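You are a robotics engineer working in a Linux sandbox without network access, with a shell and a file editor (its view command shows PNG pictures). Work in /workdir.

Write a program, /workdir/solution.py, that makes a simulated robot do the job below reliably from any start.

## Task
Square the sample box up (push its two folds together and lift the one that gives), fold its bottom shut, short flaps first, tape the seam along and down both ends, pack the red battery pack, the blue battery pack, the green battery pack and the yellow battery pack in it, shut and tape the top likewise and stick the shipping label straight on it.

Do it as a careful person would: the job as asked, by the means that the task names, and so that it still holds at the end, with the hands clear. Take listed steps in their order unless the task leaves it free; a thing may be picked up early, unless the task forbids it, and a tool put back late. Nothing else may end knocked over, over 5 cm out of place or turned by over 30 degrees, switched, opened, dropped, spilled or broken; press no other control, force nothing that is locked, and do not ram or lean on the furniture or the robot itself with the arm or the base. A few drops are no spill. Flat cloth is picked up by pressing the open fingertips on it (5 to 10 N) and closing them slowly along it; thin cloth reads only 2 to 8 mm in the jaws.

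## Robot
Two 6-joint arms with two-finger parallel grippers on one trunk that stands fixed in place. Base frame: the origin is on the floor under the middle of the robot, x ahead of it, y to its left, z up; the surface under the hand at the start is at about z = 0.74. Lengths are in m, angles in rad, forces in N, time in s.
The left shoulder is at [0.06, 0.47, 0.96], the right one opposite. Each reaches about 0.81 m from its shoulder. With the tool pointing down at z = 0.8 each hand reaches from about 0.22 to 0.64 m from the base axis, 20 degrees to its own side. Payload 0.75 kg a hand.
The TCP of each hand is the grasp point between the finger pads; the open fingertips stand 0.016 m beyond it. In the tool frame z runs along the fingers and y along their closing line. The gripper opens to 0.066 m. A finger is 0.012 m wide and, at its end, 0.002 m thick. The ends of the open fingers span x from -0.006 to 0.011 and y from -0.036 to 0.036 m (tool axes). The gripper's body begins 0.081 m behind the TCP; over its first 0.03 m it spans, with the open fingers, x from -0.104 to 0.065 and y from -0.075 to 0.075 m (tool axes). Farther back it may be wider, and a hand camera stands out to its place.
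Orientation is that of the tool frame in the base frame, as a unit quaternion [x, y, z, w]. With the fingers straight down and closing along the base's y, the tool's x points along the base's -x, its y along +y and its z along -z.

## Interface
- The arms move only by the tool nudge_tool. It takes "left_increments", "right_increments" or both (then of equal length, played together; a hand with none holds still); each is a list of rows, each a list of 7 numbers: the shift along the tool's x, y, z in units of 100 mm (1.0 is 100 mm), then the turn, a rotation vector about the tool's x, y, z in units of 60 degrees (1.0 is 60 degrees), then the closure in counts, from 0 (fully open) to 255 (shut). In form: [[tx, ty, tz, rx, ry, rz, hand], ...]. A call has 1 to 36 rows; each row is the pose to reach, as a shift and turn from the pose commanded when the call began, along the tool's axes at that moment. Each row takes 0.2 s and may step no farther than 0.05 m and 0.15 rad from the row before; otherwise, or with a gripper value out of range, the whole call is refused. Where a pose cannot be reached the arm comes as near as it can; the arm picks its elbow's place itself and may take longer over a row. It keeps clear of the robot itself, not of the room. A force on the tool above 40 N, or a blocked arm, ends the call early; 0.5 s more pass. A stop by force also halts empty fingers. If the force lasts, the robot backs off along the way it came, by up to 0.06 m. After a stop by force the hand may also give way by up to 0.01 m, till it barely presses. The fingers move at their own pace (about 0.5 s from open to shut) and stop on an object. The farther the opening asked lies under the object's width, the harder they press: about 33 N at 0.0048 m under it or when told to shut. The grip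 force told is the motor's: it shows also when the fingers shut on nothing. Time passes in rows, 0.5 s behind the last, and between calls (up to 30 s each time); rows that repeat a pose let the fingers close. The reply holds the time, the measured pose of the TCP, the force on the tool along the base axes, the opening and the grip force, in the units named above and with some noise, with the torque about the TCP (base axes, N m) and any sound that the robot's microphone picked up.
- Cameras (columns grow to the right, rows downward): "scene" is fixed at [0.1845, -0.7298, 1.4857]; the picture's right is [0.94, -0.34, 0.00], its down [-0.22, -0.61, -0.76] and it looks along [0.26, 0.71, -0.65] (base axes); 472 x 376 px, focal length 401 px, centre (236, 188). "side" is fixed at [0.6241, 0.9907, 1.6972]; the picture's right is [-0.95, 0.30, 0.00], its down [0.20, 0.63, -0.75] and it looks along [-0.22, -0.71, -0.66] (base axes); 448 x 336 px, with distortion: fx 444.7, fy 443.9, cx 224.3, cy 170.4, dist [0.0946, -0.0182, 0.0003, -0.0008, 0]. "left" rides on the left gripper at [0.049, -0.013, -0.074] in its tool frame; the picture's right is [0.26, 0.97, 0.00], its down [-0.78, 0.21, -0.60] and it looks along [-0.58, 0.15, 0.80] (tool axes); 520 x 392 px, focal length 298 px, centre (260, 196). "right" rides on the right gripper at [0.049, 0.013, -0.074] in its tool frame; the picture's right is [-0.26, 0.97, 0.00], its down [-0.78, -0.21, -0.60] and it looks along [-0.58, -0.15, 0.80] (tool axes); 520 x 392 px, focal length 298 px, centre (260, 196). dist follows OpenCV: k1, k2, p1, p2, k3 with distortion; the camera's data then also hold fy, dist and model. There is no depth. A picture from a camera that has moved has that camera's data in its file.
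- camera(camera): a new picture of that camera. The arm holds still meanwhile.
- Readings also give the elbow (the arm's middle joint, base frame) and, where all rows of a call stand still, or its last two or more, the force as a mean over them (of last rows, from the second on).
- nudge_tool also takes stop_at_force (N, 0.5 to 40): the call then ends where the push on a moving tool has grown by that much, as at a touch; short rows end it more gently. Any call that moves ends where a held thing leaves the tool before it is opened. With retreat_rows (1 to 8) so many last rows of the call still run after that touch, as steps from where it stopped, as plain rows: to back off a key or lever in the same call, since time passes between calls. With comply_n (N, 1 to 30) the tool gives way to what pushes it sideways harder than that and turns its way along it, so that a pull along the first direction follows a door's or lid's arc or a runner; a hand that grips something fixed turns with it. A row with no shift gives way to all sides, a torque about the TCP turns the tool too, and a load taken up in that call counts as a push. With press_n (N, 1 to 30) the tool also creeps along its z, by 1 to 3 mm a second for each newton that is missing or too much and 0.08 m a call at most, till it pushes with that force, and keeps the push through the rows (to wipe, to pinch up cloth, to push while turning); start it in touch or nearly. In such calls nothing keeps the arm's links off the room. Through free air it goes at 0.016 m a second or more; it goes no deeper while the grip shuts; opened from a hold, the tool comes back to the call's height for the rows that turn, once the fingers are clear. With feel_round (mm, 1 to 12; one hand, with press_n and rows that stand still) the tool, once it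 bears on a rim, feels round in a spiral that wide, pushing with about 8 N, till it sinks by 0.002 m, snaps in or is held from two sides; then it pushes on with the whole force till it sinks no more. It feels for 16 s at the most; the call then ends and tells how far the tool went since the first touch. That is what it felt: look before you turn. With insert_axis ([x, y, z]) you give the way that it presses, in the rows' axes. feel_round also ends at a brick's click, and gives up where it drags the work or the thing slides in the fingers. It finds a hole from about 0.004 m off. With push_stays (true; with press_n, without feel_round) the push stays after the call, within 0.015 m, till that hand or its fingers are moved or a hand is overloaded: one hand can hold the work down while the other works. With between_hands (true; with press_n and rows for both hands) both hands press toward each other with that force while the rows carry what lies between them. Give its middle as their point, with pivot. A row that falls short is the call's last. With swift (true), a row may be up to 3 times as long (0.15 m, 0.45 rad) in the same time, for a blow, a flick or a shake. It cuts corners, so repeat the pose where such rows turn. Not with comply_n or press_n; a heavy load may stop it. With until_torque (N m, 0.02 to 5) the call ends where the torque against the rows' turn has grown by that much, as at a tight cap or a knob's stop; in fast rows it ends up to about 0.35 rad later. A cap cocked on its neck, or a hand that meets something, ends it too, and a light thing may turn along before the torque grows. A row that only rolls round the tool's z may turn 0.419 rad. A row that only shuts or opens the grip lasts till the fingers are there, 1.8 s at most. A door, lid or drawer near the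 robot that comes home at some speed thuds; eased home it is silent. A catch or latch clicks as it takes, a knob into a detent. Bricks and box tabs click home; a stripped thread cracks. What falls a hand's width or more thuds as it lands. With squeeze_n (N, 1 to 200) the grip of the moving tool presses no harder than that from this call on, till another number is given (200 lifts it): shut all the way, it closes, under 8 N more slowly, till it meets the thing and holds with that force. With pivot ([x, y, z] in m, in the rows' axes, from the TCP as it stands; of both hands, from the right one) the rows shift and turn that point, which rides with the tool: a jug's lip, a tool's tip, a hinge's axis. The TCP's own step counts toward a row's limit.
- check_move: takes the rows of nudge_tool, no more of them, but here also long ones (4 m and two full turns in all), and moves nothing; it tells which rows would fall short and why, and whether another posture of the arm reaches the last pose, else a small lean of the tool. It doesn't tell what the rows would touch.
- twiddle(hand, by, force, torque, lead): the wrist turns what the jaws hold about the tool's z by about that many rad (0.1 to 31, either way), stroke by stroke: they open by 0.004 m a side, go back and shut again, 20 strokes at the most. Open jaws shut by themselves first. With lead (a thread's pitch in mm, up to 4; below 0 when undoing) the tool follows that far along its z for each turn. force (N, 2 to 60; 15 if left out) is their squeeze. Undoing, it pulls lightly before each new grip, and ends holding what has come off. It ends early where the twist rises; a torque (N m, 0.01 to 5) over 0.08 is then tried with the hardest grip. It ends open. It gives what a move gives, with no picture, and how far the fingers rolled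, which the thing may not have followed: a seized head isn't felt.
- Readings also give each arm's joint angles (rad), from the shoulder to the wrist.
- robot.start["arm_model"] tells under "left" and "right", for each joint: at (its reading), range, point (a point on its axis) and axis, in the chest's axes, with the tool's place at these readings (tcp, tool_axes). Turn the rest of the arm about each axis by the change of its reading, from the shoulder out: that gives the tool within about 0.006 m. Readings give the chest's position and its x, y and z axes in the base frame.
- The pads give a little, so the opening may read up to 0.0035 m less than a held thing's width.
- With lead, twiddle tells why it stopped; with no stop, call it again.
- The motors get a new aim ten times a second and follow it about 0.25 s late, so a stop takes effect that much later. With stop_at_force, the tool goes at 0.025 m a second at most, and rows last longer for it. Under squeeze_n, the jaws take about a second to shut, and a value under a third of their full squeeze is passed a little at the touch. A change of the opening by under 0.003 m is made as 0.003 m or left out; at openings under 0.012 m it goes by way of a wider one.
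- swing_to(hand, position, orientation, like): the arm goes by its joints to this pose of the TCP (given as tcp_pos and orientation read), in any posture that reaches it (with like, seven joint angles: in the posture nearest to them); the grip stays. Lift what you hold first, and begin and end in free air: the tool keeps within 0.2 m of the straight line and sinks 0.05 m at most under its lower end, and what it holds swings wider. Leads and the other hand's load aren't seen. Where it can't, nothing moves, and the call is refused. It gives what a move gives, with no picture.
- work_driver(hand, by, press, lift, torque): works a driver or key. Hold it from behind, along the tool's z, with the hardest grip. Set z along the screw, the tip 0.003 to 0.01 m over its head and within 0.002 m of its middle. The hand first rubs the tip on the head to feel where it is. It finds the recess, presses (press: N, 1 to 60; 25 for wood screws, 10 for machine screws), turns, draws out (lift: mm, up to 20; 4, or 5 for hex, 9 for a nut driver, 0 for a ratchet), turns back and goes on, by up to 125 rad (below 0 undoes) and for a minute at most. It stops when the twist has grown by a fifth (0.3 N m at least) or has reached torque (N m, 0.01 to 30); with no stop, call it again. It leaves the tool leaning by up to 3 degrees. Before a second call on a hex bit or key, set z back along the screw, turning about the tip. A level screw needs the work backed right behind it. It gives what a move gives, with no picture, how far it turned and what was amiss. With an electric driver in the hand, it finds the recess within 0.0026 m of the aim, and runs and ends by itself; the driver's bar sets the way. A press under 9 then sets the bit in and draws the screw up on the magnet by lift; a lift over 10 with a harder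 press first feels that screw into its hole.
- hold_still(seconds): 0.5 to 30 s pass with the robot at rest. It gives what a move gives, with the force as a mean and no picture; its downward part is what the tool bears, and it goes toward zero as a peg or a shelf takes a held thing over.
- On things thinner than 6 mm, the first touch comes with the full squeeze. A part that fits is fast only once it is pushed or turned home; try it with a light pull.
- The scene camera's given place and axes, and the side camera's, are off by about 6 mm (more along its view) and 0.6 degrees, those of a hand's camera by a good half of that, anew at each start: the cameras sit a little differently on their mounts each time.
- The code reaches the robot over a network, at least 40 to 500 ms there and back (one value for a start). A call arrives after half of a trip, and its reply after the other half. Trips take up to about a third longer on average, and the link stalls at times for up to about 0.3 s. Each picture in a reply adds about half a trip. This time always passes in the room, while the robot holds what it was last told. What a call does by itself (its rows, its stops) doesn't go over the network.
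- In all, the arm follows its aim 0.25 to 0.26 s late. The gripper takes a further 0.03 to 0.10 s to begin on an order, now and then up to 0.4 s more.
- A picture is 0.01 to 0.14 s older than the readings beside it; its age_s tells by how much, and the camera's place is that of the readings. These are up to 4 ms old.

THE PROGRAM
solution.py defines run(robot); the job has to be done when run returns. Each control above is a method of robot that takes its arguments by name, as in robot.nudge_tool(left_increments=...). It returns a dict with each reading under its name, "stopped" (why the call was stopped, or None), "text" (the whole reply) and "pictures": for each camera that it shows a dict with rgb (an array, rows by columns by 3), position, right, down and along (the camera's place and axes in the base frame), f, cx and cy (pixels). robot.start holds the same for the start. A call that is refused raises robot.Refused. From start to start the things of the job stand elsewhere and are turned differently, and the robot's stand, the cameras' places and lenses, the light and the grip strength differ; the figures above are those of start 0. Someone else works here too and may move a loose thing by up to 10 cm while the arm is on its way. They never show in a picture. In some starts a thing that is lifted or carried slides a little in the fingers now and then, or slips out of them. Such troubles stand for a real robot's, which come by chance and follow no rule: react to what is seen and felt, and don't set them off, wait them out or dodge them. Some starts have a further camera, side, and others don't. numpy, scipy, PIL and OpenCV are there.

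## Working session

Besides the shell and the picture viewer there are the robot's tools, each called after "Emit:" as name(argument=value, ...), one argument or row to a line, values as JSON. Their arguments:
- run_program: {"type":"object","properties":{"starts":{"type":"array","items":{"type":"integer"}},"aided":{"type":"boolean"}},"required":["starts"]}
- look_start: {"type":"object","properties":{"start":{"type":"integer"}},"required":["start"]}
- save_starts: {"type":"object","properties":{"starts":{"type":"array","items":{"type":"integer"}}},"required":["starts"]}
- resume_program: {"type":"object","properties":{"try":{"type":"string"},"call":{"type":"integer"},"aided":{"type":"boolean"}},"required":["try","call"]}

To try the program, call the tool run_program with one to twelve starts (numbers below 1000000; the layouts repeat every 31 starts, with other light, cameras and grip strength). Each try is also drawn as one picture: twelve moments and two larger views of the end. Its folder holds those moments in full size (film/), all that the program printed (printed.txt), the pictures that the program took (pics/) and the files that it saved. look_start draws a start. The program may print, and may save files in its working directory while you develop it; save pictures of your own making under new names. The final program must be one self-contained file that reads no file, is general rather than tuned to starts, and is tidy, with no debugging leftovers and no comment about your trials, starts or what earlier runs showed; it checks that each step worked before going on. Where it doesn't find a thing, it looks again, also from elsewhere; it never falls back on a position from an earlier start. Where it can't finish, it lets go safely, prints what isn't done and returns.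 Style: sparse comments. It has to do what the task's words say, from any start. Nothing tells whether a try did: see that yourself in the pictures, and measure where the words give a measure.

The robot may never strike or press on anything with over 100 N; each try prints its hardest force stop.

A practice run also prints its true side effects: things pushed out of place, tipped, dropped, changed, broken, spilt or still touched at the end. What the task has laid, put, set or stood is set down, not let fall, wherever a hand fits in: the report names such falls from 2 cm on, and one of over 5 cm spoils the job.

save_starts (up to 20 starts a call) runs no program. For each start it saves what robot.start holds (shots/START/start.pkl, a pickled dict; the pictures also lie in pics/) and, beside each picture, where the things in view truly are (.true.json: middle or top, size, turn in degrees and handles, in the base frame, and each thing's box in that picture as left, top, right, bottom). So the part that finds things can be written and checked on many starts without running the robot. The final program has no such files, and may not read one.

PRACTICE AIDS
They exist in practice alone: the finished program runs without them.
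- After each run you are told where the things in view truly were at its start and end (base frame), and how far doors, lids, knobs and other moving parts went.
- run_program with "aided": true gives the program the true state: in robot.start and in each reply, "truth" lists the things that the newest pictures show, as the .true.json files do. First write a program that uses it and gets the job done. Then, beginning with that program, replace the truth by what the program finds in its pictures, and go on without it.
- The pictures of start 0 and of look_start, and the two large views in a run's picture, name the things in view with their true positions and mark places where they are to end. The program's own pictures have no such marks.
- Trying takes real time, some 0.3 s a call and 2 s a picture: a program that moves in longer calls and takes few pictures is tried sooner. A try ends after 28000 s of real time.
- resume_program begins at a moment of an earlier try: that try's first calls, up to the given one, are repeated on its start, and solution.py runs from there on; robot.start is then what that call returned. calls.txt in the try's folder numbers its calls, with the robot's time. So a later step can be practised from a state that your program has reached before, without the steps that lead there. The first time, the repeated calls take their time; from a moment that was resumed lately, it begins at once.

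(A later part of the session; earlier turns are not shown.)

```bash
cd /workdir && sed -n 481,972p p/e_job.py
```

```text
        def prod(angle, out=0.0, z=0.0):
            depth = np.interp(angle, [12, 35], [0.0005, 0.013])
            return tip(fold(angle) + s * out + Z * z, lean(-s, 20), -s, TIP - 0.033 * Y - depth * Z)

        def pushed(angle, force):
            return prod(angle), force * unit(c - Carton.LONG * s + Z * Carton.BOARD - fold(angle))

        def roof(angle, lift=0.0):
            p = fold(angle) - s * np.interp(angle, [90, 120], [0.06, 0.056]) + Z * (Carton.BOARD + lift)
            return tip(p, lean(-s, np.interp(angle, [100, 125], [14, 7])), -s, TIP + 0.033 * Y)

        self.both({'left': [[stop(-0.005, 0.08), stop(0, 0)]],
                   'right': [[prod(first, 0.01, 0.07), prod(first), roof(90), roof(140)]]}, (SHUT, OPEN))
        rig.follow({'left': stop(-0.007, 0.008), 'right': prod(first, 0.012, 0.004)}, step=0.01)
        rig.settle(*HANDS)
        rig.follow({'left': [stop(-0.005, 0), (stop(-0.005, 0), -4 * Z)], 'right': [prod(first, 0.006)] * 2}, step=0.004)
        rig.settle('right')
        c = c - s * 0.004
        S = stop(-0.001, 0)
        self.expected = [(Carton('side'), np.r_[(c + s * Carton.WIDE * np.sin(a))[:2], x[2], 0, a, np.zeros(4)])
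                         for a in rad([0, -9, 9, 20, 35, 50, 65])]

        def squeeze(*stations):
            """Gives the distance between the folds."""
            for angle, force in stations:
                rig.follow({'left': (S, max(0, force - 3) * s - 4 * Z), 'right': pushed(angle, force)}, step=0.004)
            return np.linalg.norm(apply(rig.now('left'), TIP) - apply(rig.now('right'), TIP - 0.033 * Y))

        def gives(start, force):
            squeeze((start, 0))
            rig.steer('right', s)
            if squeeze((start, force)) - squeeze((6, force), (12, 0.8 * force), (25, 8)) > 0.0035:
                return True
            squeeze((12, 8), (2, 8), (2, 0))
            return False

        if first < 8 and not any(gives(*way) for way in ((2, 18), (1.4, 22), (2.6, 24))):
            raise Trouble('neither fold of the box gives')
        rig.follow({'left': [(S, -4 * Z)] * 4, 'right': [pushed(angle, 4) for angle in np.linspace(max(first, 40), 82, 4)]},
                   step=0.01)
        rig.follow({'right': [(roof(85), -2 * s), (roof(85), -2 * s - 5 * Z)]}, step=0.005)
        rig.follow({'left': [stop(-0.002, 0.002), stop(-0.05, 0.05), stop(-0.13, 0.2)]})
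        for angle, force in ((95, 5), (110, 3), (125, 1), (137, 0)):
            rig.follow({'right': [(roof(angle - 7), -force * Z - s), (roof(angle), -force * Z)]}, step=0.01)
        rig.wait(np.clip(0.5 * (90 - first), 1, 5))
        rig.follow({'right': [roof(125, 0.002), roof(110, 0.005), roof(100, 0.015), roof(100, 0.08)]}, step=0.008)
        self.find_box()

    def tipping(self, model, goal, hold):
        """The motions of the box, the way from it to the left hand, and each hand's choice of holds and paths."""
        B, G = self.bench.place('box'), model.place(goal)
        lengthwise = abs(B[1, 0]) > 0.7
        n = unit((B[:3, 0] if lengthwise else B[:3, 1]) * [1, 1, 0])
        n, half = n * np.sign(n[1]), HALF_LENGTH if lengthwise else HALF_WIDTH
        c = apply(B, hold)
        spin = wrap(goal[2] - np.arctan2(n[1], n[0]), np.pi / 2)
        end = G[:3, 3] + turn(Z, spin) @ turn(n, np.pi / 2) @ (c - B[:3, 3])
        stations = [(c + 0.012 * Z, 0), *[([0.355, c[1] + (end[1] - c[1]) * t, TABLE + 0.172], t) for t in np.linspace(0, 1, 7)],
                    (end + 0.012 * Z, 1), (end, 1)]
        motions = [pose(p, turn(Z, spin * t) @ turn(n, np.pi / 2 * t)) @ pose(-c) for p, t in stations]
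        d, holds, paths = lean(np.cross(n, Z), 60), {h: [] for h in HANDS}, {h: [] for h in HANDS}
        for (h, k), slant, flip in product(SIDE.items(), (25, 33, 40), (1, -1)):
            z, y = d * np.sin(rad(slant)) - k * n * np.cos(rad(slant)), flip * np.cross(d, n)
            point = np.array([0.009 if frame(z, y)[:, 0] @ n * k < 0 else -0.003, 0, 0.016])
            T = tip(c + k * n * half, z, y, point)
            holds[h].append((T, point))
            paths[h].append([shift(T, k * n * 0.04 + Z * 0.1), T, *[M @ T for M in motions]])
        return motions, n, holds, paths

    def tip_box(self, model, station, hold):
        """Takes the box between both hands, tips it a quarter turn away and sets it down as near the station as fits."""
        rig, bench = self.rig, self.bench
        if bench.model['box'].stance == model.stance:
            return
        for dy in (0, -0.03, -0.06, -0.09, -0.12, 0.03):
            goal = np.r_[station + Y * dy, np.zeros(6)]
            motions, n, holds, paths = self.tipping(model, goal, hold)
            with suppress(Trouble):
                self.choices(paths)
                break
        else:
            raise Trouble('there is no room to turn the box over')
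        taken, T, self.expected = self.both(paths, (SHUT, OPEN)), {}, [(model, goal)]
        for h in HANDS:
            T[h], rig.arm[h].point = holds[h][taken[h]]

        def squeezed(M):
            return {h: (M @ T[h], -7 * k * M[:3, :3] @ n) for h, k in SIDE.items()}

        rig.follow({h: shift(T[h], k * n * 0.012) for h, k in SIDE.items()})
        rig.settle(*HANDS, near=0.002)
        rig.follow({h: [T[h], squeezed(np.eye(4))[h]] for h in HANDS}, step=0.005)
        rig.follow({h: [squeezed(M)[h] for M in motions[:-1]] for h in HANDS}, step=0.012, swing=0.07)
        down = motions[-1]
        for h in HANDS:
            rig.steer(h, down[:3, :3] @ n)
        rig.follow(squeezed(down), step=0.004, rest=1)
        rig.follow({h: [shift(down @ T[h], k * down[:3, :3] @ n * y + Z * z) for y, z in ((0, 0), (0.015, 0), (0.05, 0.1))]
                    for h, k in SIDE.items()}, step=0.012)
        for h in HANDS:
            rig.arm[h].point = TIP
        self.find_box()
        if bench.model['box'] is not model:
            raise Trouble('the box did not turn over')

    def stand_up(self):
        self.tip_box(Carton('upright'), FOLD_STATION, np.zeros(3))

    def lay_on_end(self):
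        self.tip_box(Carton('end', 90), np.array([0.35, self.at('box')[1], 0]), -0.015 * Z)

    def set_upright(self):
        self.tip_box(Carton('upright', 90), self.station(), -0.015 * Z)

    def station(self):
        """The place for packing, shifted if the tape gun would come near the label feeder."""
        spots = PACK_STATION + np.outer(np.arange(-4, 5) * 0.01, Y)
        heads = np.array([apply(flat(*x), dots((0.02, 0.035), 0.01) + X * (HALF_LENGTH + 0.035)) for x in spots])
        room = self.bench.room(heads, ('box', 'gun') + PACKS).min(1)
        return spots[np.argmin(np.abs(spots - PACK_STATION)[:, 1] + 3 * np.maximum(0, 0.012 - room))]

    def slide_box(self, station):
        """Slides and turns the standing box by one long flap."""
        rig = self.rig
        for _ in range(4):
            top, a, b = self.rim()
            here = self.at('box')
            goal = np.r_[station[:2], here[2] + wrap(station[2] - here[2] - 0.7, np.pi) + 0.7]
            if (np.abs(here - goal) < [0.008, 0.012, 0.06]).all():
                return
            options = []
            for h, (side, angle), k in product(HANDS, zip((b, -b), rad(self.flaps())), (1, -1)):
                T = tip(top + side * (0.0768 - 0.05 * np.sin(angle)) + Z * 0.05, -Z, k * side)
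                way = [up(flat(*x), 0.002) @ inv(flat(*here)) @ T for x in np.linspace(here, goal, 9)]
                options.append((h, [up(T, 0.06), T, *way], 3 * abs(angle)))
            option, q = self.easiest(options, ['box'])
            if not option:
                raise Trouble('the box is out of reach')
            h, (_, T, *way), _ = option
            rig.park(OTHER[h])
            rig.go(h, q, 110)
            rig.follow({h: up(T, 0.035)})
            rig.settle(h)
            model, x = self.bench.model['box'], self.bench.at['box']
            self.expected = [(model, np.r_[station, x[3:] if abs(goal[2] - station[2]) < 1 else x[[3, 4, 6, 5, 8, 7]]]),
                             (model, np.r_[(here + goal) / 2, x[3:]])]
            rig.follow({h: T}, step=0.01)
            rig.jaws(h, SHUT)
            rig.follow({h: way}, step=0.008, swing=0.06)
            rig.settle(h, tries=1)
            rig.jaws(h, 110)
            rig.follow({h: up(way[-1], 0.06)})
            self.find_box()
        raise Trouble('the box does not come to its place')

    def fold_short_flaps(self):
        for attempt in range(4):
            if self.flaps()[2:].min() > 87 - attempt:
                return
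            self.bend_short_flaps()
        raise Trouble('a short flap stands up again')

    def bend_short_flaps(self):
        """Both are held bent far in, so that they stay down."""
        rig = self.rig
        top, a, b = self.rim()
        top, first = top - Z * (Carton.RIM - Carton.LOW_RIM), np.clip(self.flaps()[2:].min() - 5, 0, 80)
        ends = {self.nearer(top + a): a, OTHER[self.nearer(top + a)]: -a}

        def press(h, angle, way=None):
            e, radius, (flip, more) = ends[h], np.interp(angle, [60, 130], [0.055, 0.042]), way or taken[h]
            n = e * np.cos(rad(angle)) + Z * np.sin(rad(angle))
            z = lean(-e, np.interp(angle, [95, 145], [20, 4]))
            if e[0] > 0.7:
                z = a * np.tan(rad(np.interp(angle, [0, 90, 130], [8, 0, -3]))) - Z
                z = z - SIDE[h] * b * np.tan(rad(more + np.interp(angle, [0, 60, 130], [32, 24, 14])))
            p = top + e * 0.1118 + (Z * np.cos(rad(angle)) - e * np.sin(rad(angle))) * radius + n * 0.003
            return tip(p, z, flip * a), -n * 0.16 / radius

        def outside_flap(h, z, way=None):
            T, force = press(h, first, way)
            return shift(T, Z * z - 0.015 * unit(force))

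        ways = list(product((1, -1), (0, 4)))
        paths = {h: [[outside_flap(h, 0.03 + first / 1500, way), outside_flap(h, 0, way)]
                     + [press(h, angle, way)[0] for angle in np.linspace(first, 152, 6)] for way in ways] for h in HANDS}
        taken = {h: ways[k] for h, k in self.both(paths, (SHUT, SHUT)).items()}
        self.expect(short=90)
        rig.follow({h: outside_flap(h, 0) for h in HANDS})
        rig.settle(*HANDS, near=0.002)
        rig.follow({h: [press(h, angle) for angle in np.linspace(first, 90, 7)] for h in HANDS}, step=0.008)
        for h in HANDS:
            rig.steer(h, Z)
        rig.follow({h: [press(h, angle) for angle in np.linspace(100, 152, 6)] for h in HANDS}, step=0.008)
        rig.wait(5 if first < 45 else 2)
        rig.follow({h: [press(h, 125)[0], press(h, 100)[0], shift(press(h, 90)[0], Z * 0.1 + k * Y * 0.04)]
                    for h, k in SIDE.items()}, step=0.01)
        self.find_box()

    def on_long_flap(self, h, angle, outer, slant):
        """The tool pose with the fingertips on the outer or inner face of a long flap, and the way to push."""
        top, a, b = self.rim()
        e = SIDE[h] * b
        n = (e * np.cos(rad(angle)) + Z * np.sin(rad(angle))) * (1 if outer else -1)
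        p = top + e * 0.0768 + (Z * np.cos(rad(angle)) - e * np.sin(rad(angle))) * 0.055 + n * (0.002 if outer else 0.004)
        return tip(p, lean(-e, slant), b), -n

    def fold_long_flaps(self):
        rig, first = self.rig, self.flaps()[:2].min()

        def press(h, angle, force=None):
            T, way = self.on_long_flap(h, angle, True, np.interp(angle, [-45, 0, 60], [55, 35, 30]))
            return T, way * (5 * np.clip((angle - first) / 60 + 0.1, 0, 1) if force is None else force)

        def off(h, y, z):
            return shift(press(h, first)[0], SIDE[h] * self.rim()[2] * y + Z * z)

        self.both({h: [[off(h, 0.05, 0.04), press(h, first)[0], press(h, 90)[0]]] for h in HANDS}, (SHUT, SHUT))
        self.expect(long=50, short=90)
        rig.follow({h: [off(h, 0.04, 0), shift(press(h, first)[0], -0.008 * press(h, first, 1)[1])] for h in HANDS})
        rig.settle(*HANDS, near=0.002)
        rig.follow({h: [press(h, angle) for angle in np.linspace(first, 80, 13)] + [press(h, 90), press(h, 90, 11)]
                    for h in HANDS}, step=0.008, rest=1)
        rig.follow({h: [press(h, angle)[0] for angle in (85, 65, 45)] + [shift(press(h, 45)[0], Z * 0.06 + k * Y * 0.1)]
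                    for h, k in SIDE.items()}, step=0.012)
        self.find_box()
        if self.flaps()[:2].min() < 38:
            raise Trouble('a long flap stands up again')

    def spread_long_flaps(self):
        rig = self.rig

        def press(h, angle):
            T, way = self.on_long_flap(h, angle, False, np.interp(angle, [-60, 0], [35, 20]))
            return T, way * 4 * np.clip(-angle / 50, 0, 1)

        def inside(h, z):
            return shift(press(h, 0)[0], Z * z - SIDE[h] * self.rim()[2] * 0.012)

        self.both({h: [[inside(h, 0.05), inside(h, 0), press(h, -85)[0]]] for h in HANDS}, (SHUT, SHUT))
        self.expect(long=-40)
        rig.settle(*HANDS, near=0.002)
        rig.follow({h: [inside(h, 0)] + [press(h, angle) for angle in np.linspace(0, -85, 9)] for h in HANDS},
                   step=0.008, rest=1)
        rig.follow({h: [press(h, -60)[0], press(h, -38)[0], up(press(h, -25)[0], 0.07)] for h in HANDS}, step=0.012)
        self.find_box()
        if self.flaps()[:2].max() > -25:
            raise Trouble('the long flaps are not spread')

    # ------------------------------------------------------------ tape

    def gun_grip(self):
        """The posture for gripping the gun's handle; the hand may lie a little askew to spare its wrist."""
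        arm, G, found = self.rig.arm['right'], self.bench.place('gun'), []
        for tilt, yaw, roll in product((27, 23, 31, 20, 34), (0, 2, -2, 4, -4), (0, 2.5, -2.5)):
            L = tip(HeldGun.PINCH, lean(X, tilt), -Y)
            for q in arm.postures(G @ about(L[:3, 3], turn(Z, rad(yaw)) @ turn(X, rad(roll))) @ L):
                merit = min(arm.margin(q), 0.3) + min(abs(q[4]), 0.12) - 0.3 * (q[3] + q[5] > -1.5)
                found.append((merit - 0.008 * abs(tilt - 27) - 0.015 * abs(yaw) - 0.03 * abs(roll), q, inv(L)))
        if not found:
            raise Trouble('the tape gun is out of reach')
        return max(found, key=lambda e: e[0])[1:]

    def take_gun(self):
        rig, bench, h = self.rig, self.bench, 'right'
        arm = rig.arm[h]
        for _ in range(3):
            bench.find('gun', hands=[h])
            q, H = self.gun_grip()
            back = -arm.tool(q)[:3, 2]
            rig.go(h, arm.moved(q, back * 0.06 + Z * 0.06), OPEN)
            rig.sweep(h, arm.moved(q, back * 0.045))
            rig.settle(h)
            if bench.unmoved('gun', h):
                break
            rig.sweep(h, arm.moved(q, back * 0.06 + Z * 0.06))
        else:
            raise Trouble('the tape gun is not where it was seen')
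        rig.sweep(h, q, grip=60, step=0.008)
        rig.settle(h)
        rig.jaws(h, SHUT)
        self.gun_rest, self.holding[h] = q, self.return_gun
        self.hold_gun(H)
        rig.blocks['gun'] = []
        rig.sweep(h, arm.moved(q, Z * 0.04), step=0.008)
        rig.sweep(h, arm.moved(q, Z * 0.14), step=0.015)

    def hold_gun(self, H):
        arm = self.rig.arm['right']
        if not 0.016 < self.rig.width['right'] < 0.028:
            raise Trouble('the tape gun is not in the fingers')
        self.gun = H
        arm.carry(np.c_[apply(H, Gun.BALLS[:, :3]), Gun.BALLS[:, 3]], 4.0, apply(H, [0.02, 0, 0.025]))
        arm.point = apply(H, Gun.ROLLER)

    def measure_gun(self):
        view = self.rig.shoot('right')[0]
        view.place = self.rig.arm['right'].eye
        model = HeldGun(self.gun)
        x, share = snap([view], model, np.zeros(6), model.spread, (25, 15, 8, 5, 3))
        self.hold_gun(model.place(x))

    def return_gun(self):
        rig, h = self.rig, 'right'
        arm, q = rig.arm[h], self.gun_rest
        self.holding.pop(h, None)
        if rig.width[h] > 0.012:
            rig.go(h, arm.moved(q, Z * 0.14), step=0.025)
            rig.sweep(h, arm.moved(q, Z * 0.015), step=0.015)
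            rig.settle(h)
            rig.sweep(h, arm.moved(q, Z * 0.001), step=0.004)
        arm.carry()
        arm.point = TIP
        rig.jaws(h, 60)
        rig.sweep(h, arm.moved(rig.goal[h], 0.06 * (Z - rig.aim(h)[:3, 2])), step=0.02)
        self.bench.note('gun', self.bench.model['gun'], self.bench.at['gun'])

    def tape(self):
        """One strip: up the far end, along the seam while the left hand holds the flaps, and down the near end."""
        rig, h, radius, force = self.rig, 'right', 0.012, 6
        top, a, b = self.rim()
        top, W = top + Z * Carton.BOARD / 2, HALF_LENGTH + radius

        def roll(d, z, pitch, along=0.0, down=0.0):
            R = turn(b, rad(pitch)) @ np.column_stack([a, Z, -b])
            return pose(top + a * d + Z * z - R @ Gun.ROLLER, R) @ inv(self.gun), a * along - Z * down

        def run(*stations, step=0.004, rest=0, pressing=None):
            rig.follow({h: [roll(*station) for station in stations]}, step=step, swing=0.06, rest=rest)
            if pressing is None:
                rig.settle(h, tries=2, near=0.0015)
            else:
                rig.steer(h, pressing)

        def astride(z):
            return tip(top - a * 0.015 + Z * z, lean(a, 40), b, [-0.003, 0, 0.016])

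        def beside(k, y, z):
            return tip(top + b * y + Z * z, lean(-b, 40), k * a)

        rig.park('left')
        self.take_gun()
        start = shift(roll(0.14, 0.07, 65)[0], -b * 0.14)
        postures = [q for q in rig.arm[h].postures(start) if q[4] < 0]
        if not postures:
            raise Trouble('the seam is out of reach')
        rig.go(h, postures[0], step=0.025)
        self.measure_gun()
        rig.enter('left', [[astride(0.07), astride(0)]], OPEN, skip=['box'])
        rig.settle('left', near=0.002)
        self.expect(long=90)
        rig.follow({'left': [astride(0.045), (astride(0.015), -6 * Z)]}, step=0.008)
        rig.steer('left', Z)
        rig.follow({'left': [(astride(0), -10 * Z), (astride(0), -15 * Z)]}, step=0.006)
        run((0.14, 0.07, 80), (W + 0.008, 0.03, 82), step=0.02)
        run((W + 0.007, -0.036, 82), step=0.008)
        run((W, -0.036, 82), (W, -0.036, 82, -force), rest=2, pressing=a)
        for z in (-0.022, -0.008):
            run((W, z, 82, -force, -1), step=0.003, pressing=a)
        run((W, -0.006, 82), (W, radius + 0.002, 82))
        run((W - 0.017, radius + 0.003, 82))
        run((W - 0.017, radius, 82), (W - 0.017, radius, 82, 0, force), rest=1, pressing=Z)
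        for d in (0.085, 0.055):
            run((d, radius, 82, -1, force), step=0.005, pressing=Z)
        rig.follow({'left': [astride(0.005), shift(astride(0.04), -a * 0.02)]}, step=0.01)
        k, q, _ = rig.choose('left', [[beside(k, 0.09, 0.04), beside(k, 0.056, 0)] for k in (1, -1)], skip=['box', h])
        k = (1, -1)[k]
        rig.sweep('left', q, grip=OPEN)
        rig.follow({'left': beside(k, 0.056, 0.02)})
        rig.settle('left', tries=1, near=0.002)
        rig.follow({'left': [beside(k, 0.056, 0.002), (beside(k, 0.056, 0.002), -12 * Z)]}, step=0.006)
        for d, pitch in ((0.04, 55), (0.01, 30), (-0.03, 30), (-0.07, 32), (-0.108, 35)):
            run((d, radius, pitch, -1, force), step=0.006, pressing=Z)
        run((-0.11, radius, 35), (-W - 0.003, radius, 35), (-W - 0.003, -0.008, 35))
        run((-W, -0.008, 35), (-W, -0.008, 35, force), rest=1, pressing=a)
        for z in (-0.026, -0.045):
            run((-W, z, 35, force, 1), pressing=a)
        rig.follow({h: [roll(-W, -0.045, 35), roll(-W - 0.008, -0.041, 35), roll(-W - 0.012, 0.085, 35)]}, step=0.01)
        rig.follow({'left': [beside(k, 0.056, 0.01), beside(k, 0.17, 0.1)]})
        self.return_gun()
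        self.find_box()
        if self.flaps()[:2].min() < 70 or not all(self.taped(h, -k * self.rim()[1]) for h, k in SIDE.items()):
            raise Trouble('the tape does not hold the seam and both ends')

    def taped(self, h, end):
        """Whether the strip, deeper in colour than the card, lies on this half of the seam and down this end."""
        top, _, b = self.rim()
        corner = top + end * HALF_LENGTH + Z * Carton.BOARD / 2
        view = self.rig.look(h, corner, lean(-end, 38), 0.24)
        tone = np.log(cv2.GaussianBlur(view.rgb, (0, 0), 1) + np.float32(6))

        def depth(line, *offsets):
            points = np.vstack([line + b * y for y in offsets])
            values = sample(tone[..., 0] - tone[..., 2], view.project(points))[view.shows(points)]
            return np.median(values) if len(values) > 4 else np.nan

        lines = [corner - np.outer(np.linspace(*span, 9), way)
                 for way, span in ((end, (0.01, 0.06)), (end, (0.06, 0.11)), (Z, (0.014, 0.028)))]
        return not any(depth(line, y, y * 1.6) < depth(line, -0.06, -0.045, 0.045, 0.06) + 0.15
                       for line in lines for y in (-0.007, 0.007))

    # ------------------------------------------------------------ label

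    def label_paths(self):
        """Ways to draw the label off its feeder, more steeply if the box is near, and to lay it on the box."""
        L, options = self.bench.place('label'), []
        middle = flat(*self.at('box'), self.rim()[0][2] + Carton.BOARD / 2) @ pose(0.02 * X)
        for h, k, pitch, yaw in product(HANDS, (1, -1), (65, 55, 45, 35), (0, 12, 24)):
            way = turn(Z, rad(-SIDE[h] * yaw)) @ X
            top = middle @ pose(np.clip(0.015 * SIDE[h] - middle[1, 3], -0.03, 0.03) * Y)

            def held(d, z, pitch):
                return tip([d, 0, z], lean(way, pitch), k * Z)

            A = L @ held(-0.048, 0, pitch)
            draw = [up(shift(A, -0.045 * A[:3, 2]), 0.04), shift(A, -0.025 * A[:3, 2]), A]
            draw += [L @ held(-0.048 - d, z + t * (65 - pitch) / 1000, pitch + t * (63 - pitch))
                     for d, z, t in ((0.015, 0.01, 0.15), (0.04, 0.03, 0.5), (0.08, 0.05, 0.85), (0.12, 0.11, 1))]
            lay = [top @ held(d, z, 63)
                   for d, z in ((-0.031, 0.1), (-0.031, 0.065), (-0.039, 0.045), (-0.045, 0.02), (-0.048, 0.007))]
            away = [top @ held(*station) for station in ((-0.059, 0.008, 60), (-0.066, 0.018, 54), (-0.066, 0.07, 50))]
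            options.append((h, draw + lay + away, (65 - pitch) / 15 + yaw / 12, top))
        return options

    def stick_label(self):
        rig, bench = self.rig, self.bench
        for _ in range(3):
            bench.find('label', hands=[self.nearer(bench.place('label')[:3, 3])])
            option, q = self.easiest(self.label_paths(), ['label'])
            if not option:
                raise Trouble('the label is out of reach')
            if self.approach('label', option, q):
                break
        else:
            raise Trouble('the label is not where it was seen')
        h, path, _, goal = option
        other, draw, lay, away = OTHER[h], path[:8], path[8:12], path[12:]
        rig.jaws(h, 155)
        rig.follow({h: draw[2]}, step=0.008)
        rig.settle(h)
        rig.jaws(h, SHUT)
        rig.follow({h: draw[3:]}, step=0.008)
        rig.settle(h)
        rig.follow({h: lay}, step=0.005)
        rig.settle(h, tries=1)

        def dab(k, slant, d, y, z):
            return goal @ tip([d, y, z], lean(SIDE[h] * Y, slant), k * X)

        ways = list(product((1, -1), (15, 30, 45)))
        places = (-0.025, 0), (-0.046, 0), (-0.046, 0.025), (-0.046, -0.025), (0.045, -0.025), (0.045, 0.025)
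        way = ways[rig.enter(other, [[dab(*way, 0.035, 0, 0.06)] + [dab(*way, *p, 0) for p in places] for way in ways],
                             SHUT, [slant / 30 for _, slant in ways], ['box', h])]

        def press(d, y):
            rig.follow({other: [dab(*way, d, y, 0.012), dab(*way, d, y, 0), (dab(*way, d, y, 0), -7 * Z)]}, step=0.008, rest=1)

        def lift(d, y):
            rig.follow({other: [dab(*way, d, y, 0), dab(*way, d, y, 0.012)]})

        press(0.04, 0)
        lift(0.04, 0)
        press(0.004, 0)
        rig.jaws(h, 215)
        rig.follow({h: away}, step=0.005)
        lift(0.004, 0)
        rig.park(h)
        for d, y in places:
            press(d, y)
            lift(d, y)
        rig.follow({other: dab(*way, 0.035, 0, 0.07)})
        rig.park(other)
        rig.blocks['feeder'] = rig.blocks['label']
        bench.find('label', (Label(goal[2, 3] - TABLE), np.r_[plan(goal), 0]), hands=[h])
        if abs(wrap(self.at('label')[2] - plan(goal)[2], np.pi)) > rad(10):
            print('the label is not straight')

    def steps(self):
        def closing(end):
            return [('fold the short %s flaps' % end, self.fold_short_flaps),
                    *[('turn the box for taping', self.slide_box, TAPE_STATION)] * (end == 'bottom'),
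                    ('fold the long %s flaps' % end, self.fold_long_flaps), ('tape the ' + end, self.tape)]

        return [('find the things', self.bench.survey), ('clear the place for the box', self.tidy, self.in_the_way),
                ('bring the box to its place', self.bring_box), ('fetch the far packs', self.tidy, self.far_off),
                ('square the box up', self.square), ('stand the box bottom up', self.stand_up), *closing('bottom'),
                ('tip the box on its end', self.lay_on_end), ('set the box upright', self.set_upright),
                ('place the box for packing', lambda: self.slide_box(self.station())),
                ('spread the top flaps', self.spread_long_flaps),
                *[('pack the %s battery pack' % name, self.pack, name) for name in PACKS], *closing('top'),
                ('stick the label on', self.stick_label)]
```

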